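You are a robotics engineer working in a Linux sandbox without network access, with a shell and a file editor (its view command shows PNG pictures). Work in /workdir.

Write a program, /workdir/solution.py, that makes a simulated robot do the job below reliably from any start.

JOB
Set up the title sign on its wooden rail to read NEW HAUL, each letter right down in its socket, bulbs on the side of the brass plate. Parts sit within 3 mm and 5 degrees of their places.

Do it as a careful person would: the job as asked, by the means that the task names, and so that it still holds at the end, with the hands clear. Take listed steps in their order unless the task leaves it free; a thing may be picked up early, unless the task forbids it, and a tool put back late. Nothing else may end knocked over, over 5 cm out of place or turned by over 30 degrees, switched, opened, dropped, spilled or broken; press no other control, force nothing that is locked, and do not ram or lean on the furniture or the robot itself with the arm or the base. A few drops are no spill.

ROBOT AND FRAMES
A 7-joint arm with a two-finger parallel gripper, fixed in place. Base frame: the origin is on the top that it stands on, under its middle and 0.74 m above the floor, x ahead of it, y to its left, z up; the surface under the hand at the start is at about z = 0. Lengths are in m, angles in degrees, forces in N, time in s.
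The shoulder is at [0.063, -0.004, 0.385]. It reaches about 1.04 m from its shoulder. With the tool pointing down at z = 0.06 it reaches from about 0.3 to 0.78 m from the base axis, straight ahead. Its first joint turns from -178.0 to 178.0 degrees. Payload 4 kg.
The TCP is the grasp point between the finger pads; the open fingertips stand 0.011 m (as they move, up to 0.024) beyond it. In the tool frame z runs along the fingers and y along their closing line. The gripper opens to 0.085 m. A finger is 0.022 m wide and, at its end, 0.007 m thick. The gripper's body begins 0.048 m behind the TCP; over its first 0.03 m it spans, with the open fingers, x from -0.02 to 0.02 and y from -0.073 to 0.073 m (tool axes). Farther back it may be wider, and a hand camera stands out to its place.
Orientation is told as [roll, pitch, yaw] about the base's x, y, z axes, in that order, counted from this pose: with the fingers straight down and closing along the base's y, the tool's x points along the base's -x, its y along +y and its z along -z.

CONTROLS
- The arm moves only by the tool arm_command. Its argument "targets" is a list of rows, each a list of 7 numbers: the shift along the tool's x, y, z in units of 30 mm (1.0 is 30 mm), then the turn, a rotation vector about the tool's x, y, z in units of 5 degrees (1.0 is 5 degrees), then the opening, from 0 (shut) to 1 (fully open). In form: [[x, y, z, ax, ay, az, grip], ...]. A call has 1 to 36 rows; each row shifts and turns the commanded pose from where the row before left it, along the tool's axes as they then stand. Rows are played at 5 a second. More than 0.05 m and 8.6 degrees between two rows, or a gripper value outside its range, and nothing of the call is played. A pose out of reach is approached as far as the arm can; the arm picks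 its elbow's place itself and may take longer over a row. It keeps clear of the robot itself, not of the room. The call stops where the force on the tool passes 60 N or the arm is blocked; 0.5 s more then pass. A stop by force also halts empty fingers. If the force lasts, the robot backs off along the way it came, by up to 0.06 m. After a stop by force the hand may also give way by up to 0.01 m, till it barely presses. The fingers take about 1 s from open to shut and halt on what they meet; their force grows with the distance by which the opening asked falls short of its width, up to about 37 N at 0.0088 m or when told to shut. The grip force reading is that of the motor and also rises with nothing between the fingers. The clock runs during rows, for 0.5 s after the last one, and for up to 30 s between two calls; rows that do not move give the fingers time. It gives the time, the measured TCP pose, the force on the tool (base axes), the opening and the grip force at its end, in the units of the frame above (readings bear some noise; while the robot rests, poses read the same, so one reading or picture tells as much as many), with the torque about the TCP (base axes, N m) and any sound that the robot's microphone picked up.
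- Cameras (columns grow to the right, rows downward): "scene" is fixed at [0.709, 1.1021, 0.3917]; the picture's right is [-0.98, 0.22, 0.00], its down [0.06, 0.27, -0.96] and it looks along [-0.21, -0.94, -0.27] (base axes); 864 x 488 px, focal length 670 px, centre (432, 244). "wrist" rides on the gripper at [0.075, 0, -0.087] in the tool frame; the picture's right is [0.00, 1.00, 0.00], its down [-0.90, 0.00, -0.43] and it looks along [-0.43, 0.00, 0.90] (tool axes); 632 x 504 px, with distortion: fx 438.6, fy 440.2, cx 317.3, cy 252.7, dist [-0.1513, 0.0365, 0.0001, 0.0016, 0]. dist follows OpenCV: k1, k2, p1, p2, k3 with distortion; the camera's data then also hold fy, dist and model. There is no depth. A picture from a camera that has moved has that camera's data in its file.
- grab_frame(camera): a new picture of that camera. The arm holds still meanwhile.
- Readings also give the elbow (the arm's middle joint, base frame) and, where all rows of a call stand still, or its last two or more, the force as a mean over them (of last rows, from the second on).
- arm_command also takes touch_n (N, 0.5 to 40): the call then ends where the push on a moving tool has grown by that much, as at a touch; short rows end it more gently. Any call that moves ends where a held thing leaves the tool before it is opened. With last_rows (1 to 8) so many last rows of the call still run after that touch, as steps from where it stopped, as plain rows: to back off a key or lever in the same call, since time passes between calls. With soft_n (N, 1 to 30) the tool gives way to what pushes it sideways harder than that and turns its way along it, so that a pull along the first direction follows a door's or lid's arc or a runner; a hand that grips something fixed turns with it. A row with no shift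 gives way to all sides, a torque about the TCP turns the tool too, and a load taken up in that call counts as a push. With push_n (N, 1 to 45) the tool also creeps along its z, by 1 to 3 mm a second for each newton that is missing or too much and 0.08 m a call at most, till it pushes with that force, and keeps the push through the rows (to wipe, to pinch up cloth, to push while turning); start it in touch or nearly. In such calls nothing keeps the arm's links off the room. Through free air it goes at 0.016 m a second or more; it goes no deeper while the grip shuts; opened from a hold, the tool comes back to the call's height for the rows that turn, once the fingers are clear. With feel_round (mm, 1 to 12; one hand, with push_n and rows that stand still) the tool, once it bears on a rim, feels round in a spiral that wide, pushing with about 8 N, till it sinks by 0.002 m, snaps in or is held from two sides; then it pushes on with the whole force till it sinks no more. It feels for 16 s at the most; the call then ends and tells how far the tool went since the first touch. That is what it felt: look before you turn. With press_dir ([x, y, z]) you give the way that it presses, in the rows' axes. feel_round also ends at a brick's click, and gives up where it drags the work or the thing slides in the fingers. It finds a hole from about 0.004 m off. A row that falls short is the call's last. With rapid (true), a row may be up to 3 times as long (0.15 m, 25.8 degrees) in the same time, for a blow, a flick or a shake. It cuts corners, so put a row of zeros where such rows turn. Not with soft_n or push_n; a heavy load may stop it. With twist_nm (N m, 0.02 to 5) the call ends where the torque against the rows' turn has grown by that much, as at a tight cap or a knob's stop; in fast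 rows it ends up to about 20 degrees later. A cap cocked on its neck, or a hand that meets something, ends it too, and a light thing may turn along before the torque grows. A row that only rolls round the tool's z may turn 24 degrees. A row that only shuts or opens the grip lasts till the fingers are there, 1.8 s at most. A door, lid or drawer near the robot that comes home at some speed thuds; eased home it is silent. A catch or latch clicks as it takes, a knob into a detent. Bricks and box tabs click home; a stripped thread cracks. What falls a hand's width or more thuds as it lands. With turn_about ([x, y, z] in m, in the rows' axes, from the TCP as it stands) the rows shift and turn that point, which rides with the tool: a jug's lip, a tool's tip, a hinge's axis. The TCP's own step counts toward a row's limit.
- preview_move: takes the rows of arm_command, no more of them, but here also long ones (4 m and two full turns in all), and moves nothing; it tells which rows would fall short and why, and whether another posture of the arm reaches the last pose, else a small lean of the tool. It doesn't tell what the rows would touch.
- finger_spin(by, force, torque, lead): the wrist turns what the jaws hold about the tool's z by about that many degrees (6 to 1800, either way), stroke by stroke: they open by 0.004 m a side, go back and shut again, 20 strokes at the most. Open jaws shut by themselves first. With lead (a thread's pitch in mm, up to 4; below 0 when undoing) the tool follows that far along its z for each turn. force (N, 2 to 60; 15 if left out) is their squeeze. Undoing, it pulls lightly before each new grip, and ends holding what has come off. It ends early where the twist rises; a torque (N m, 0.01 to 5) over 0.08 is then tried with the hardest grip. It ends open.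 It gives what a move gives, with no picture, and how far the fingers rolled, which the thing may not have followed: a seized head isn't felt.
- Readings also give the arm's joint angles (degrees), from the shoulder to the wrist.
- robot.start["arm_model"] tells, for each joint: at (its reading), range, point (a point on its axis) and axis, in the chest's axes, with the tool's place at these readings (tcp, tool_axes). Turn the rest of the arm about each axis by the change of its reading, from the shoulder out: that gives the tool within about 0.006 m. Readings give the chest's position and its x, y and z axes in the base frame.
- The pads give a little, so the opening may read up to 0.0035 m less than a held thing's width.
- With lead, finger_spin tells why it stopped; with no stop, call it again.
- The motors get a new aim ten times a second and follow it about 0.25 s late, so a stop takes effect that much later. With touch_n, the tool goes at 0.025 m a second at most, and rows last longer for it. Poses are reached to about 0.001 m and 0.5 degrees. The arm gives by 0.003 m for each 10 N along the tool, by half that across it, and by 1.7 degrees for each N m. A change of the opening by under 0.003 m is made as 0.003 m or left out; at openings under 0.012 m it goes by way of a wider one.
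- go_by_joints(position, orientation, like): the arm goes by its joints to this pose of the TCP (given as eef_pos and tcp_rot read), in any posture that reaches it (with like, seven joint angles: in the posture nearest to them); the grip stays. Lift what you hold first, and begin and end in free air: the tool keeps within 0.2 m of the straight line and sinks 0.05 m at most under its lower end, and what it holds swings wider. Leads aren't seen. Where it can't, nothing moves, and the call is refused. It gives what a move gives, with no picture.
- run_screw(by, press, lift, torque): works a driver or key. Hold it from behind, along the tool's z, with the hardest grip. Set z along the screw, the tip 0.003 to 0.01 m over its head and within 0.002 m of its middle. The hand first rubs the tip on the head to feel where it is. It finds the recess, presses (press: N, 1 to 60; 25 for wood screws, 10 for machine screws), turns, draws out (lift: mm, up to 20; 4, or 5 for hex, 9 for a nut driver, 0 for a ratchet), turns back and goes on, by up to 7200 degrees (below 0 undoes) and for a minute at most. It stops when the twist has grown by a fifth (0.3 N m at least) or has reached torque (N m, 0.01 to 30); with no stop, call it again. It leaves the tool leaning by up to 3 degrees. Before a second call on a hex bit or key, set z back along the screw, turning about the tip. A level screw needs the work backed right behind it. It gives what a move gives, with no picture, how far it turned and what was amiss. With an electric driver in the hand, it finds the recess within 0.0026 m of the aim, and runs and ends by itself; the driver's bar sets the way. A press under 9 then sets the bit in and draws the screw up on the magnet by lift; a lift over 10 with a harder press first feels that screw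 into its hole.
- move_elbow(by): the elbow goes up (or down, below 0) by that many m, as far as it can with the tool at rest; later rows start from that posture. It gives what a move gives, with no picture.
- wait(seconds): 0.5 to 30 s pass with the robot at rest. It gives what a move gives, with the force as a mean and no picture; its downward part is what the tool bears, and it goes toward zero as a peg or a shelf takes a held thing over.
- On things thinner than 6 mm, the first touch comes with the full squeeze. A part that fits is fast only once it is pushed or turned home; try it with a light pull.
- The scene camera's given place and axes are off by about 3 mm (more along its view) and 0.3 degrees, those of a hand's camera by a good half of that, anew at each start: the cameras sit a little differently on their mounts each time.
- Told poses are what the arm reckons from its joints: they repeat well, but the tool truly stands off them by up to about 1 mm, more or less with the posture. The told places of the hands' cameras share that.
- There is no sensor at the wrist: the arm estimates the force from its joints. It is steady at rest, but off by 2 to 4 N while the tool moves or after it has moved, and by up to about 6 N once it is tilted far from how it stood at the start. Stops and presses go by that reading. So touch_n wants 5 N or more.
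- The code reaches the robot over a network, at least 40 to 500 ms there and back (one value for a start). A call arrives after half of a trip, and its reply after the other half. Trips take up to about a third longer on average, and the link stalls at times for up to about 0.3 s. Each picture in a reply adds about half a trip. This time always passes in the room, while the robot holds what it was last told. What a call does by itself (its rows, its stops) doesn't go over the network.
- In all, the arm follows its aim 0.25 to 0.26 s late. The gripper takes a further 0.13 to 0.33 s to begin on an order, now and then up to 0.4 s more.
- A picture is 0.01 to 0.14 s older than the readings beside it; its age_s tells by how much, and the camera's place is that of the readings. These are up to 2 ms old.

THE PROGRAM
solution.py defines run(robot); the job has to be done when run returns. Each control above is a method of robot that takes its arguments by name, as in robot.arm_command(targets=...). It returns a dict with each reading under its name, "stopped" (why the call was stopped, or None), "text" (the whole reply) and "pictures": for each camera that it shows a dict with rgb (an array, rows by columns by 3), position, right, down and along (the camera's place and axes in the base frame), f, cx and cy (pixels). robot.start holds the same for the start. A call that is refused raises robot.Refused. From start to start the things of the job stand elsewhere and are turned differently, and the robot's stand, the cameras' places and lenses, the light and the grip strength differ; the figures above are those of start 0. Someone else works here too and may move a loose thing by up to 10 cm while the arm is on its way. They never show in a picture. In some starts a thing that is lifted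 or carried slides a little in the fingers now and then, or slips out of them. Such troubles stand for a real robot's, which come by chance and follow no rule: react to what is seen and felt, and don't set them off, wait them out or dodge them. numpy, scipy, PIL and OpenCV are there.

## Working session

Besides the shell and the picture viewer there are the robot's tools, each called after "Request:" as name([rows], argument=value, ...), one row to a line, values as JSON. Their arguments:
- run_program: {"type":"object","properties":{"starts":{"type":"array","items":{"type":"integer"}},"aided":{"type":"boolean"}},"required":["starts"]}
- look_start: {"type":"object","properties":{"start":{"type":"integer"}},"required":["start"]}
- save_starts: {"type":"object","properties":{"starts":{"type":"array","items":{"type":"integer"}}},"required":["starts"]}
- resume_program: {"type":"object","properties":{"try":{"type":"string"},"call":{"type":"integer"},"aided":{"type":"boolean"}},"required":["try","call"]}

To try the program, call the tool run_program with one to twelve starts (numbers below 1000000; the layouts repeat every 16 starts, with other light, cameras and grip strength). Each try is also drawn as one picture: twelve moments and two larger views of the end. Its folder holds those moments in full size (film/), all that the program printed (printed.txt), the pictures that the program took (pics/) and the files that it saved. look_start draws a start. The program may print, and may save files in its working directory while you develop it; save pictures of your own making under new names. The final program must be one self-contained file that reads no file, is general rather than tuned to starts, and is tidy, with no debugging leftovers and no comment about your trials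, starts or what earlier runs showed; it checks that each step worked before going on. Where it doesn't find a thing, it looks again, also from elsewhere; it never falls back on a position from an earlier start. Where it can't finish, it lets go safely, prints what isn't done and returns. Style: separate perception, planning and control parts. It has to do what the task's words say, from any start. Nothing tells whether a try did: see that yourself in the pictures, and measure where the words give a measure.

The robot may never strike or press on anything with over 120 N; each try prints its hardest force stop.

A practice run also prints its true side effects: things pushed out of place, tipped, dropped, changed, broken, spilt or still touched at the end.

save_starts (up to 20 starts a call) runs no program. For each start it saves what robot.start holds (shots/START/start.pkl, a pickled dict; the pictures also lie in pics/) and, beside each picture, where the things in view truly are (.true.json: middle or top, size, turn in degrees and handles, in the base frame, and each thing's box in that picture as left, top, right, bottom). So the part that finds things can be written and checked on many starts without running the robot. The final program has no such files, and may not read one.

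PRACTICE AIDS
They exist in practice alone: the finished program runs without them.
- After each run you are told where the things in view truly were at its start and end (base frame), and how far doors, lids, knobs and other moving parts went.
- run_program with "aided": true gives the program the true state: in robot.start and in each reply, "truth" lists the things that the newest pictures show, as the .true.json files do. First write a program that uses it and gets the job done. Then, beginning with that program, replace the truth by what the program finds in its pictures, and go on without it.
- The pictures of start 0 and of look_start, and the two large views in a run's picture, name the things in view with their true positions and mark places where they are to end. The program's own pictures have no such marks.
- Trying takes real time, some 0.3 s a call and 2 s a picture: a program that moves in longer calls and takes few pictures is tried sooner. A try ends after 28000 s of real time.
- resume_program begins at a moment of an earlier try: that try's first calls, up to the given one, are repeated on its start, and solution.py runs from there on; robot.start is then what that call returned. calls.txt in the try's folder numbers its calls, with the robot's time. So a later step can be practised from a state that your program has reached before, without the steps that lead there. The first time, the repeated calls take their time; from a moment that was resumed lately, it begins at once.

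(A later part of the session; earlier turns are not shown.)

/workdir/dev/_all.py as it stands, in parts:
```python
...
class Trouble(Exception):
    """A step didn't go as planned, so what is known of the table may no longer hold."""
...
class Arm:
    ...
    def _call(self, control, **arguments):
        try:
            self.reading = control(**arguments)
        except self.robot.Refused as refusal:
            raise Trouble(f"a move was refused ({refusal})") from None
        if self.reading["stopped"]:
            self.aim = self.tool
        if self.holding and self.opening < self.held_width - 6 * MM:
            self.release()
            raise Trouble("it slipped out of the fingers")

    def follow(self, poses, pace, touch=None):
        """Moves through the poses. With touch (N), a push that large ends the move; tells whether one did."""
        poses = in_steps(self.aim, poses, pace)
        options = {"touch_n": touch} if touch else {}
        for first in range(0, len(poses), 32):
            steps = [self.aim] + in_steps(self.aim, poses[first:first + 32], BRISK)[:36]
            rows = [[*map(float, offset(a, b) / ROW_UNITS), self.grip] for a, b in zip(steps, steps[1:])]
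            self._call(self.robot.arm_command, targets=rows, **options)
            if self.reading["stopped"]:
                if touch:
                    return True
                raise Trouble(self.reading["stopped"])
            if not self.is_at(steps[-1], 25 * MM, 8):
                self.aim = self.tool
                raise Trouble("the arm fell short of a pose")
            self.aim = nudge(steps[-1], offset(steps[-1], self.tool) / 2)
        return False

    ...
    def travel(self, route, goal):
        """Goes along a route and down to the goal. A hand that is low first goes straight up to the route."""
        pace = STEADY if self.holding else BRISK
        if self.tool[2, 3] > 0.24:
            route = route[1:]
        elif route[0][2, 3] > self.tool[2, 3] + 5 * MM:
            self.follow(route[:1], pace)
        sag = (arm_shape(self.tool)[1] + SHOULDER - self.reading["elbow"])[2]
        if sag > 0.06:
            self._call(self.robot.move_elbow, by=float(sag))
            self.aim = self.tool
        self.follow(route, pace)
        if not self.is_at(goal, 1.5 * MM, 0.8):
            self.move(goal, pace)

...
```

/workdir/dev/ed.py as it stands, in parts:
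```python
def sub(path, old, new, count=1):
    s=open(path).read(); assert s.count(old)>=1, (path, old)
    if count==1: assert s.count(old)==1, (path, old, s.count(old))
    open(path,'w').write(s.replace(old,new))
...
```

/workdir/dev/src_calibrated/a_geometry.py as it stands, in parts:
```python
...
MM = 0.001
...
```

```bash
cd /workdir/dev && python - <<'E'
from ed import *
sub(f, '''            if self.reading["stopped"]:
                if touch:
                    return True
                raise Trouble(self.reading["stopped"])
''', '''            stopped = self.reading["stopped"]
            if stopped and "robot's body" in stopped:
                self._shift_elbow(-15 * MM)
                raise Trouble("the elbow had to make room")
            if stopped and touch:
                return True
            if stopped:
                raise Trouble(stopped)
''')
sub(f, '''            self._call(self.robot.move_elbow, by=float(sag))
            self.aim = self.tool
''', '''            self._shift_elbow(sag)
''')
sub(f, '''    def follow(self, poses, pace, touch=None):''', '''    def _shift_elbow(self, height):
        self._call(self.robot.move_elbow, by=float(height))
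        self.aim = self.tool

    def follow(self, poses, pace, touch=None):''')
E
cd ..; cat src/a_geometry.py src/b_models.py src/c_perception.py
```

```text
"""Sets up the title sign: NEW HAUL on the wooden rail, bulbs towards the brass plate.

Parts of this file: geometry and part models, perception, planning, control, the job.
Poses are 4 x 4 matrices in the base frame, lengths are in m and angles in degrees.
"""
import itertools
from collections import Counter
from contextlib import suppress
from dataclasses import dataclass, field, replace
from functools import lru_cache

import cv2
import numpy as np
from scipy import ndimage
from scipy.spatial import cKDTree
from scipy.spatial.transform import Rotation

MM = 0.001


# ======================================================================================
# Geometry
# ======================================================================================

def shift(x=0.0, y=0.0, z=0.0):
    pose = np.eye(4)
    pose[:3, 3] = x, y, z
    return pose


def turn(x=0.0, y=0.0, z=0.0):
    """The pose of a turn by the rotation vector (x, y, z)."""
    pose = np.eye(4)
    pose[:3, :3] = cv2.Rodrigues(np.radians(np.array([x, y, z], float)))[0]
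    return pose


def inverse(pose):
    result = np.eye(4)
    result[:3, :3] = pose[:3, :3].T
    result[:3, 3] = -pose[:3, :3].T @ pose[:3, 3]
    return result


def carry(pose, points):
    return np.asarray(points) @ pose[:3, :3].T + pose[:3, 3]


def nudge(pose, step):
    """The pose shifted by step[:3] and turned by step[3:], along its own axes."""
    return pose @ shift(*step[:3]) @ turn(*step[3:])


def offset(pose, other):
    """The step that nudges pose onto other."""
    relative = inverse(pose) @ other
    return np.r_[relative[:3, 3], Rotation.from_matrix(relative[:3, :3]).as_rotvec(degrees=True)]


def apart(pose, other):
    """Distance and angle between two poses."""
    step = offset(pose, other)
    return np.linalg.norm(step[:3]), np.linalg.norm(step[3:])


def heading(vector):
    return np.degrees(np.arctan2(vector[1], vector[0]))


def wrap(angle):
    return (angle + 180.0) % 360.0 - 180.0


def unit(vectors):
    return vectors / np.maximum(np.linalg.norm(vectors, axis=-1, keepdims=True), 1e-12)


class Solid:
    """A convex prism: a polygon in the x-z plane, drawn out from y0 to y1."""

    def __init__(self, polygon, y0, y1):
        polygon = np.asarray(polygon, float)
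        self.corners = np.array([(x, y, z) for y in (y0, y1) for x, z in polygon])
        normals, levels = [(0, -1, 0), (0, 1, 0)], [-y0, y1]
        for a, b in zip(polygon, np.roll(polygon, -1, 0)):
            if np.linalg.norm(b - a) > 1e-7:
                normal = unit(np.array([b[1] - a[1], a[0] - b[0]]))
                normal *= np.sign(normal @ (a - polygon.mean(0)))
                normals.append((normal[0], 0, normal[1]))
                levels.append(normal @ a)
        self.normals, self.levels = np.array(normals, float), np.array(levels)

    def crossed(self, eye, points, margin=0.0):
        """How far each sight line from eye to a point runs inside the solid, grown by a margin."""
        lines = points - eye
        rate = lines @ self.normals.T
        rate[np.abs(rate) < 1e-12] = 1e-12
        at = (self.levels + margin - self.normals @ eye) / rate
        enter = np.where(rate < 0, at, 0.0).max(1).clip(0, None)
        leave = np.where(rate > 0, at, 1.0).min(1).clip(None, 1)
        return (leave - enter).clip(0, None) * np.linalg.norm(lines, axis=1)

    def distance(self, points):
        """A lower bound of each point's distance from the solid, below 0 inside."""
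        flat = np.reshape(points, (-1, 3))
        return (self.normals @ flat.T - self.levels[:, None]).max(0).reshape(np.shape(points)[:-1])


def box(x0, x1, y0, y1, z0, z1):
    return Solid([(x0, z0), (x1, z0), (x1, z1), (x0, z1)], y0, y1)


def ring(points):
    return list(zip(points, points[1:] + points[:1]))


def circle(radius, step=30):
    return np.array([carry(turn(z=angle), (radius, 0, 0)) for angle in range(0, 360, step)])


def rectangle(x0, x1, y0, y1, z):
    return ring([(x0, y0, z), (x1, y0, z), (x1, y1, z), (x0, y1, z)])


def prism_edges(polygon, y0, y1):
    return (ring([(x, y0, z) for x, z in polygon]) + ring([(x, y1, z) for x, z in polygon])
            + [((x, y0, z), (x, y1, z)) for x, z in polygon])


def trapezoids(loops):
    """Cuts an outline with holes into level trapezoids."""
    sides = [(a, b) for loop in loops for a, b in ring(loop) if a[1] != b[1]]
    levels = sorted({z for loop in loops for _, z in loop})
    for low, high in zip(levels, levels[1:]):
        cuts = sorted(([a[0] + (b[0] - a[0]) * (z - a[1]) / (b[1] - a[1]) for z in (low, high)]
                       for a, b in sides if min(a[1], b[1]) <= low and max(a[1], b[1]) >= high), key=sum)
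        for left, right in zip(cuts[::2], cuts[1::2]):
            yield [(left[0], low), (right[0], low), (right[1], high), (left[1], high)]


# ======================================================================================
# Part models. A part's x runs the way one reads, its y to the back, its z up.
# ======================================================================================

def mirrored(half):
    return half + [(-x, z) for x, z in reversed(half) if x]


def paired(half):
    return half + [(-x, z) for x, z in half if x]


class Letter:
    """A coloured letter with bulbs on its front, on a black foot. Figures come in mm."""
    HEIGHT, THICKNESS = 72 * MM, 18 * MM
    FOOT_LENGTH, FOOT_WIDTH, FOOT_HEIGHT = 48 * MM, 24 * MM, 16 * MM
    BULB_RADIUS = 2.8 * MM
    MIDDLE = np.array([0, 0, 36 * MM])

    def __init__(self, name, colour, socket, outline, bulbs, grips):
        self.name, self.colour, self.socket = name, colour, socket * MM
        loops = [[(x * MM, z * MM) for x, z in loop] for loop in outline]
        half = self.THICKNESS / 2
        x, y = self.FOOT_LENGTH / 2, self.FOOT_WIDTH / 2
        foot = [(-x, 2 * MM), (x, 2 * MM), (x, self.FOOT_HEIGHT), (-x, self.FOOT_HEIGHT)]
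        self.foot = Solid(foot, -y, y)
        self.strokes = [Solid(piece, -half, half) for piece in trapezoids(loops)]
        self.solids = [self.foot] + self.strokes
        self.pieces = np.array([solid.corners for solid in self.solids])
        self.hull = [box(-x, x, -y, y, 0, self.FOOT_HEIGHT), box(-x, x, -y, half, 0, self.HEIGHT)]
        self.edges = np.array(sum((prism_edges(loop, -half, half) for loop in loops), prism_edges(foot, -y, y)))
        self.bulbs = np.array([(x * MM, -half - 1.8 * MM, z * MM) for x, z in bulbs])
        self.grips = [(x * MM, z * MM) for x, z in grips]
        self.corners = np.unique(np.r_[self.edges.reshape(-1, 3), self.hull[0].corners], axis=0)
        self.surface = np.array(list(itertools.product(np.linspace(-x, x, 5), (-y, y), np.linspace(0, self.HEIGHT, 5))))
        self.seat = shift(self.socket, 0, Rail.HEIGHT - Rail.SOCKET_DEPTH)


class Rail:
    LENGTH, WIDTH, HEIGHT = 430 * MM, 70 * MM, 30 * MM
    SOCKET_LENGTH, SOCKET_WIDTH, SOCKET_DEPTH = 49.2 * MM, 25.2 * MM, 12 * MM
    MIDDLE = np.array([0, 0, 15 * MM])
    name = "rail"

    def __init__(self, sockets):
        x, y, top, floor = self.LENGTH / 2, self.WIDTH / 2, self.HEIGHT, self.HEIGHT - self.SOCKET_DEPTH
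        dx, dy = self.SOCKET_LENGTH / 2, self.SOCKET_WIDTH / 2
        edges = prism_edges([(-x, 3 * MM), (x, 3 * MM), (x, top), (-x, top)], -y, y)
        for at in sockets:
            edges += rectangle(at - dx, at + dx, -dy, dy, top) + rectangle(at - dx, at + dx, -dy, dy, floor)
            edges += rectangle(at - 12 * MM, at + 12 * MM, -4 * MM, 4 * MM, floor + 0.3 * MM)
        self.edges = np.array(edges)
        walls = np.array([-x] + [at + side for at in sockets for side in (-dx, dx)] + [x]).reshape(-1, 2)
        self.solids = [box(-x, x, -y, y, 3 * MM, floor), box(-x, x, -y, -dy, floor, top),
                       box(-x, x, dy, y, floor, top)] + [box(a, b, -dy, dy, floor, top) for a, b in walls]
        self.hull = [box(-x, x, -y, y, 0, top)]
        self.contacts = np.array([(at, 0, floor) for at in sockets])


class Hand:
    """The gripper's shape at an opening, in the tool frame."""
    FULL_OPENING = 85 * MM
    CAMERA, CAMERA_SLANT = np.array([75, 0, -87]) * MM, 25.5

    def __init__(self, opening):
        h = opening / MM / 2
        tip = np.sqrt(57.1 ** 2 - (h - 5.5) ** 2) - 33.1
        finger = [(11, [(h, tip), (h + 7, tip), (h + 7, tip - 38), (h, tip - 38)]),
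                  (8, [(h + 7, tip - 3), (h + 14, tip - 6), (h + 18, tip - 38), (h + 7, tip - 38)]),
                  (20, [(h + 1, tip - 39), (h + 18, tip - 36), (40, -90), (6, -90)]),
                  (14, [(h + 14, tip - 39), (h + 34, tip - 40), (72, -82), (40, -90)])]
        links = [(depth, [(side * y, z) for y, z in corners]) for depth, corners in finger for side in (-1, 1)]
        self.tip = tip * MM
        self.pieces = np.array([[(x, y, z) for x in (-depth, depth) for y, z in corners] for depth, corners in links]) * MM
        self.hull = [box(*np.c_[pad.min(0), pad.max(0)].ravel()) for pad in self.pieces[:2]]
        points = [(x, *point) for depth, corners in links for x in (-depth, 0, depth) for a, b in ring(corners)
                  for point in np.linspace(a, b, 2 + int(np.hypot(*np.subtract(a, b)) / 11))[1:]]
        for z, radius in ((-80, 25), (-103, 39), (-137, 49), (-180, 49), (-230, 49), (-300, 52)):
            points += [(radius * np.cos(a), radius * np.sin(a), z) for a in np.radians(range(0, 360, 24))]
        points += itertools.product((58, 78, 98), (-16, 0, 16), (-80, -100, -120))
        points += itertools.product((-58, -35), (-16, 0, 16), (-83, -121))
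        points += itertools.product((-20, 0, 20), (-12, 0, 12), (-62,))
        self.surface = np.array(points) * MM


COLUMN = [(16.5, z) for z in (21.5, 36.3, 51, 65.7)]
LEFT_COLUMN = [(-x, z) for x, z in COLUMN]
WORD = [
    Letter("N", "red", -177,
           [[(-22, 16), (-11, 16), (-11, 53), (11, 16), (22, 16), (22, 72), (11, 72), (11, 36), (-11, 72), (-22, 72)]],
           paired(COLUMN) + [(-5, 51.3), (5, 35.5)], [(0, 55), (-8, 57), (9, 57)]),
    Letter("E", "orange", -123,
           [[(-22, 16), (21, 16), (21, 27), (-11, 27), (-11, 38.5), (15, 38.5), (15, 49.5), (-11, 49.5),
             (-11, 61.3), (21, 61.3), (21, 72), (-22, 72)]],
           LEFT_COLUMN + [(-1, 66), (14, 66), (3, 44), (-1, 21.5), (14, 21.5)], [(0, 57), (-9, 57), (7, 57)]),
    Letter("W", "yellow", -69, [mirrored([(0, 40.8), (6, 16), (16, 16), (23, 72), (13, 72), (9, 39.5), (4.5, 58)])],
           paired([(17, 66), (14.6, 45), (11, 23), (0, 51)]), [(0, 55), (-9, 57), (9, 57)]),
    Letter("H", "green", 15, [mirrored([(11, 38.5), (11, 16), (22, 16), (22, 72), (11, 72), (11, 49.5)])],
           paired(COLUMN + [(0, 44)]), [(-6, 55), (6, 55), (-11, 57), (11, 57)]),
    Letter("A", "teal", 69, [mirrored([(7.8, 28.3), (11.2, 16), (22, 16), (7, 72)]), mirrored([(5.2, 38.2), (0, 58.4)])],
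           paired([(0, 65.5), (6, 53.5), (10, 38), (0, 32.5), (15, 21.5)]), [(0, 55), (-6, 55), (6, 55), (-9, 40), (9, 40)]),
    Letter("U", "blue", 123, [mirrored([(13, 16), (22, 25), (22, 72), (11, 72), (11, 27)])],
           paired([(16.5, 65.5), (16.5, 49.5), (16.5, 33.5), (7, 21)]), [(-12, 55), (12, 55)]),
    Letter("L", "purple", 177, [[(-22, 16), (20, 16), (20, 27), (-11, 27), (-11, 72), (-22, 72)]],
           LEFT_COLUMN + [(-1, 21.5), (14, 21.5)], [(-12, 55), (-16, 57), (-16, 42)]),
]
RAIL = Rail([letter.socket for letter in WORD])



# ======================================================================================
# Perception: pictures
# ======================================================================================

# Colours are told by their tint, log(red / green) and log(blue / green), counted from the table's.
TABLE_TINT = np.array([0.14, -0.28])
TINTS = {
    "wood": [(-0.06, 0.2), (0.14, 0.18), (0.35, 0), (0.6, -0.3), (0.3, -0.5), (0.13, -0.2), (0.04, 0)],
    "table": [(-0.1, 0.13), (-0.03, 0.13), (0.05, 0.02), (0.1, -0.08), (0.08, -0.17), (-0.02, -0.17)],
    "red": [(0.38, 0.05), (0.62, 0.14), (0.62, 0.28), (3, 0.3), (3, -0.8), (0.9, -0.35), (0.45, -0.08)],
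    "orange": [(0.24, -0.03), (0.33, 0), (0.75, -0.5), (1.2, -3), (0.45, -3), (0.31, -0.5)],
    "yellow": [(-0.04, -0.25), (0.08, -0.25), (0.18, -0.4), (0.35, -3), (-0.1, -3)],
    "green": [(-0.28, 0), (-0.15, -0.15), (-1.5, -3), (-3, -1.1)],
    "teal": [(-0.35, 0.05), (-0.35, 0.27), (-3, 0.55), (-3, -0.45)],
    "blue": [(-0.1, 0.47), (-0.3, 0.37), (-3, 1.2), (-1.5, 2.5), (-0.15, 0.9)],
    "purple": [(-0.02, 0.45), (0.16, 0.3), (0.4, 0.58), (1.2, 1.6), (1.2, 3), (0.2, 1.6)],
    "pink": [(0.2, 0.2), (0.38, 0.09), (0.6, 0.16), (0.6, 0.3), (0.9, 0.5), (0.8, 0.7), (0.25, 0.4)],
}
KINDS = ["hidden", "other", "dark"] + list(TINTS)
HIDDEN, OTHER, DARK, WOOD, TABLE = range(5)
TINT_CHART = np.full((601, 601), OTHER, np.uint8)
for kind, outline in TINTS.items():
    cv2.fillPoly(TINT_CHART, [np.int32(np.array(outline) * 100 + 300.5)], KINDS.index(kind))


class View:
    """A picture without distortion, with its camera's pose and the kind of thing at each pixel."""

    def __init__(self, picture, tool=None, opening=None, error=np.zeros(3)):
        height, width = picture["rgb"].shape[:2]
        border = 40 if "dist" in picture else 0
        self.size = width + 2 * border, height + 2 * border
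        self.focal, self.centre = picture["f"], np.array(self.size) / 2
        lens = np.array([[self.focal, 0, picture["cx"] - 0.5],
                         [0, picture.get("fy", self.focal), picture["cy"] - 0.5], [0, 0, 1]])
        self.pinhole = np.array([[self.focal, 0, self.centre[0]], [0, self.focal, self.centre[1]], [0, 0, 1]])
        u, v = cv2.initUndistortRectifyMap(lens, np.array(picture.get("dist", [0.0] * 5)), None, self.pinhole,
                                           self.size, cv2.CV_32FC1)
        self.image = cv2.remap(picture["rgb"].astype(np.float32), u, v, cv2.INTER_CUBIC,
                               borderMode=cv2.BORDER_REPLICATE).clip(0, 255)
        self.pose = shift(*picture["position"])
        axes = np.array([picture["right"], picture["down"], picture["along"]]).T
        self.pose[:3, :3] = Rotation.from_matrix(axes).as_matrix()
        self.tool = tool
        self.correct(error)
        self.outside = (u < 2) | (u > width - 3) | (v < 2) | (v > height - 3)
        self.hand = None if tool is None else Hand(opening)
        self.hidden = self.outside if tool is None else self.outside | self.cover(carry(tool, self.hand.pieces), 3)
        self.bare_kinds, self.level = self._classify()
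        self.kinds = np.where(self.hidden, HIDDEN, self.bare_kinds).astype(np.uint8)

    def correct(self, error):
        """Allows for a camera that sees things off their places by an error along its own axes."""
        self.pose = self.pose @ shift(*-error)
        self.eye = self.pose[:3, 3]

    def _classify(self):
        smooth = cv2.GaussianBlur(self.image, (0, 0), 0.9) + 3
        tint, value = np.log(smooth[..., [0, 2]] / smooth[..., [1]]), smooth.max(2)
        table_tint, level = TABLE_TINT, 140.0
        for reach in (0.14, 0.08):
            alike = (np.abs(tint - table_tint).max(2) < reach) & (value > 70) & ~self.hidden
            if alike.mean() > 0.05:
                table_tint, level = np.median(tint[alike], 0), np.median(value[alike])
        tint, value = tint - table_tint, value / level
        cell = np.int32(tint.clip(-2.9, 2.9) * 100 + 300.5)
        kinds = TINT_CHART[cell[..., 1], cell[..., 0]]
        reddish = (kinds == KINDS.index("red")) | (kinds == KINDS.index("orange"))
        kinds[reddish & (value < 0.6) & (np.linalg.norm(tint, axis=2) < 0.7)] = WOOD
        kinds[(kinds == WOOD) & (value > 0.9)] = OTHER
        kinds[value < np.choose(kinds.clip(WOOD - 1, TABLE + 1) - WOOD + 1, (0.4, 0.18, 0.3, 0.13))] = DARK
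        kinds[self.outside] = HIDDEN
        return kinds, level

    def texture(self):
        """The products xx, xy and yy of the picture's slopes, with the dark parts brought up."""
        smooth = cv2.GaussianBlur(np.sqrt(self.image * np.float32(self.level)), (0, 0), 1.5)
        y, x = np.gradient(smooth, axis=(0, 1))
        return np.dstack([(x * x).sum(2), (x * y).sum(2), (y * y).sum(2)])

    def project(self, points):
        local = carry(inverse(self.pose), points)
        return self.centre + self.focal * local[..., :2] / np.maximum(local[..., 2:], 5 * MM)

    def scale(self, point):
        """Pixels per m at a point."""
        return self.focal / max((point - self.eye) @ self.pose[:3, 2], 5 * MM)

    def ground(self, pixel, z):
        """Where a pixel's sight line comes down to the height z."""
        ray = self.pose[:3, :3] @ np.r_[(pixel - self.centre) / self.focal, 1]
        return self.eye + ray * (z - self.eye[2]) / min(ray[2], -1e-3)

    def cover(self, pieces, grow=0):
        """The pixels that convex pieces, given by their corners, cover."""
        mask = paint(np.zeros(self.size[::-1], np.uint8), self.project(pieces))
        return cv2.dilate(mask, np.ones((2 * grow + 1, 2 * grow + 1), np.uint8)).astype(bool)

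    def read(self, layer, pixels, beyond=0):
        """A layer's values at the given pixels."""
        column, row = np.moveaxis(np.rint(pixels).astype(int), -1, 0)
        inside = (column >= 0) & (column < self.size[0]) & (row >= 0) & (row < self.size[1])
        return np.where(inside, layer[row.clip(0, self.size[1] - 1), column.clip(0, self.size[0] - 1)], beyond)

    def hide(self, pieces):
        self.hidden = self.hidden | self.cover(pieces, 4)
        self.kinds[self.hidden] = HIDDEN

    def mapping(self, grid, z):
        """The homography from the cells of a grid at the height z to pixels."""
        plane = np.array([[grid.cell, 0, grid.corner[0]], [0, grid.cell, grid.corner[1]], [0, 0, z], [0, 0, 1]])
        return self.pinhole @ (inverse(self.pose) @ plane)[:3]

    def from_above(self, layer, grid, z):
        """A layer as it lies on a grid at the height z."""
        mapping = self.mapping(grid, z)
        result = cv2.warpPerspective(layer, mapping, (grid.count, grid.count), flags=cv2.INTER_NEAREST | cv2.WARP_INVERSE_MAP)
        steps = np.arange(grid.count)
        return result * (mapping[2, 0] * steps + mapping[2, 1] * steps[:, None] + mapping[2, 2] > 0.02)


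class Grid:
    """Square cells over the table; rows run along y and columns along x."""

    def __init__(self, centre, side, cell):
        self.cell, self.count = cell, int(side / cell)
        self.corner = np.asarray(centre[:2]) - side / 2

    def index(self, points):
        return (np.asarray(points)[..., :2] - self.corner) / self.cell

    def point(self, row, column):
        return self.corner + self.cell * np.stack([column, row], -1)

    def read(self, layer, points):
        """A layer's values under the given points."""
        column, row = np.moveaxis(np.rint(self.index(points)).astype(int).clip(0, self.count - 1), -1, 0)
        return layer[row, column]


def paint(canvas, outlines, value=1):
    """Fills the convex hull of each set of pixels."""
    for outline in np.int32(np.clip(outlines, -9999, 9999) * 16):
        cv2.fillConvexPoly(canvas, cv2.convexHull(outline), value, cv2.LINE_8, 4)
    return canvas


# ======================================================================================
# Perception: fitting a part's edges to pictures
# ======================================================================================

class Trace:
    """Points on the edges of a part that a view shows, and the picture's contrast across each."""
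    STEP = 0.5

    def __init__(self, view, part, pose, reach, screens, held):
        ends = view.project(carry(pose, part.edges))
        lengths = np.linalg.norm(ends[:, 1] - ends[:, 0], axis=1)
        counts = np.where(lengths < 7, 0, ((lengths - 4) // 4).clip(1, 60)).astype(int)
        edge = np.repeat(np.arange(len(counts)), counts)
        place = (np.arange(len(edge)) - np.repeat(counts.cumsum() - counts, counts) + 0.5) / counts[edge]
        place = (3 + place * (lengths[edge] - 6)) / lengths[edge]
        points = part.edges[edge, 0] + (part.edges[edge, 1] - part.edges[edge, 0]) * place[:, None]
        along = unit(ends[:, 1] - ends[:, 0])[edge]
        across = np.c_[-along[:, 1], along[:, 0]]
        pixels = view.project(carry(pose, points))
        keep = in_sight(view, part, pose, points, [*screens, (view.hand, view.tool)] if held else screens)
        for side in (-3, 3):
            keep &= ~view.read(view.outside if held else view.hidden, pixels + side * across, True)
        keep[keep] = self._alone(pixels[keep], along[keep], across[keep])
        self.view, self.reach = view, reach
        self.points, self.pixels, self.across = points[keep], pixels[keep], across[keep]
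        self.offsets = np.arange(-reach - 2, reach + 2.01, self.STEP)
        self.contrast = self._profile(along[keep])

    @staticmethod
    def _alone(pixels, along, across):
        """Which points have no parallel edge so near that the two blur into one."""
        i, j = cKDTree(pixels).query_pairs(5, output_type="ndarray").T
        gap = np.abs(((pixels[i] - pixels[j]) * across[i]).sum(1))
        crowded = (gap > 0.05) & (gap < 3.5) & (np.abs((along[i] * along[j]).sum(1)) > 0.9)
        return ~np.isin(np.arange(len(pixels)), np.r_[i[crowded], j[crowded]])

    def _profile(self, along):
        if not len(along):
            return np.zeros((0, len(self.offsets)))
        spots = (self.pixels[:, None, None] + self.across[:, None, None] * self.offsets[:, None, None]
                 + along[:, None, None] * np.arange(-2, 3)[:, None]).astype(np.float32).reshape(len(along), -1, 2)
        values = cv2.remap(self.view.image, spots, None, cv2.INTER_LINEAR, borderMode=cv2.BORDER_REPLICATE)
        values = values.reshape(len(along), -1, 5, 3).mean(2)
        return np.linalg.norm(ndimage.gaussian_filter1d(values, 1.4, axis=1, order=1), axis=2) / self.STEP

    def matches(self):
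        """How far across each point the picture's edge lies, and how plain it is, from 0 to 1."""
        left, middle, right = self.contrast[:, :-2], self.contrast[:, 1:-1], self.contrast[:, 2:]
        offsets = self.offsets[1:-1]
        merit = middle * ((middle > left) & (middle >= right) & (middle > 2) & (np.abs(offsets) <= self.reach))
        best = np.arange(len(merit)), (merit * np.exp(-0.85 * (offsets / self.reach) ** 2)).argmax(1)
        bend = np.minimum(left[best] - 2 * middle[best] + right[best], -1e-6)
        fine = (0.5 * (left[best] - right[best]) / bend).clip(-1, 1)
        return offsets[best[1]] + self.STEP * fine, (merit[best] / 6).clip(0, 1)

    def rates(self, pivot, relative):
        """By how many pixels each point moves across for a unit of each kind of nudge of the pivot."""
        moved = [self.view.project(carry(nudge(pivot, step) @ relative, self.points)) for step in np.eye(6) * 1e-4]
        return ((np.array(moved) - self.pixels) * self.across).sum(2).T / 1e-4


def in_sight(view, part, pose, points, screens=()):
    """Which points of a part neither it nor the screens, (part, pose) pairs, hide."""
    eye = carry(inverse(pose), view.eye)
    seen = sum(solid.crossed(eye, points) for solid in part.solids) < 0.2 * MM
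    for screen, screen_pose in screens:
        into = inverse(screen_pose)
        for solid in screen.hull:
            seen &= solid.crossed(carry(into, view.eye), carry(into @ pose, points), 1.5 * MM) == 0
    return seen


def nudges(*ranges):
    """The poses of all nudges from six lists of values, in mm and degrees."""
    steps = np.stack(np.meshgrid(*ranges, indexing="ij"), -1)
    poses = np.zeros(steps.shape[:-1] + (4, 4))
    poses[..., :3, :3] = Rotation.from_rotvec(steps[..., 3:].reshape(-1, 3), degrees=True).as_matrix().reshape(poses.shape[:-2] + (3, 3))
    poses[..., :3, 3], poses[..., 3, 3] = steps[..., :3] * MM, 1
    return poses.squeeze()


def rank_by_edges(part, pose, views, trials, screens=(), held=False):
    """From a lattice of trial poses near a pose, those that lay the edges on the most contrast, the best first."""
    flat = trials.reshape(-1, 4, 4).astype(np.float32)
    merit = np.zeros(len(flat))
    for view in views:
        trace = Trace(view, part, pose, 2, screens, held)
        if len(trace.points):
            points = np.float32(np.c_[trace.points, np.ones(len(trace.points))])
            spots = np.float32(view.pinhole @ inverse(view.pose)[:3]) @ flat @ points.T
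            pixels = np.moveaxis(spots[:, :2] / np.maximum(spots[:, 2:], 5 * MM), 1, 2)
            xx, xy, yy = np.moveaxis(cv2.remap(view.texture(), pixels, None, cv2.INTER_LINEAR), 2, 0)
            x, y = np.float32(trace.across.T)
            merit += np.tanh(np.sqrt((xx * x * x + 2 * xy * x * y + yy * y * y).clip(0, None)) / 2.5).sum(1)
    merit = merit.reshape(trials.shape[:-2])
    peaks = merit == ndimage.maximum_filter(merit, 3)
    return trials[peaks][np.argsort(-merit[peaks])]


def fit_edges(part, pose, views, spread, screens=(), held=False, reaches=(5, 4, 3, 2, 2)):
    """Fits a pose to the pictures; spread tells how large each kind of nudge may be.

    The nudges are along the part's axes, or the tool's for a part that is held. Since the camera's
    told place is a little off, each of several views may also have the part a little aside.
    Gives the pose, the share of the edge points in sight that lie on a picture's edge,
    and each view paired with the pose as it has it.
    """
    pivot = views[0].tool if held else pose
    first, relative, asides = pivot, inverse(pivot) @ pose, np.zeros((len(views), 2))
    stiffness = np.diag(1 / np.square(np.r_[spread, np.full(asides.size, 1.5 * MM if len(views) > 1 else 1e-6)]))
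    support = 0.0
    for reach in reaches:
        matches, rates = [], []
        for number, view in enumerate(views):
            seen_at = shift(*view.pose[:3, :2] @ asides[number]) @ pivot
            trace = Trace(view, part, seen_at @ relative, reach, screens, held)
            if len(trace.points):
                sideways = np.kron(np.eye(len(views))[number], trace.across * view.scale(pose[:3, 3]))
                matches.append(trace.matches())
                rates.append(np.c_[trace.rates(seen_at, relative), sideways])
        if not matches:
            break
        (gaps, plain), rates = np.concatenate(matches, axis=1), np.concatenate(rates)
        step, back = np.zeros(len(stiffness)), np.r_[offset(pivot, first), -asides.ravel()]
        for width in (reach / 2, reach / 3, reach / 4):
            weights = plain / (1 + ((gaps - rates @ step) / width) ** 2) / width ** 2 / 4
            step = np.linalg.solve(rates.T @ (rates * weights[:, None]) + stiffness,
                                   rates.T @ (weights * gaps) + stiffness @ back)
        pivot, asides = nudge(pivot, step[:6]), asides + step[6:].reshape(-1, 2)
        support = np.sum((np.abs(gaps - rates @ step) < 1) & (plain > 0)) / max(len(gaps), 30)
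    pose = pivot @ relative
    return pose, support, [(view, shift(*view.pose[:3, :2] @ aside) @ pose) for view, aside in zip(views, asides)]


def spread_of(x, y, z, roll, pitch, yaw):
    return np.array([x * MM, y * MM, z * MM, roll, pitch, yaw])


STANDING = spread_of(10, 10, 1.5, 0.3, 0.3, 15)
ANYHOW = spread_of(8, 8, 8, 10, 10, 10)
HELD = spread_of(5, 2, 5, 0.6, 6, 0.6)
```

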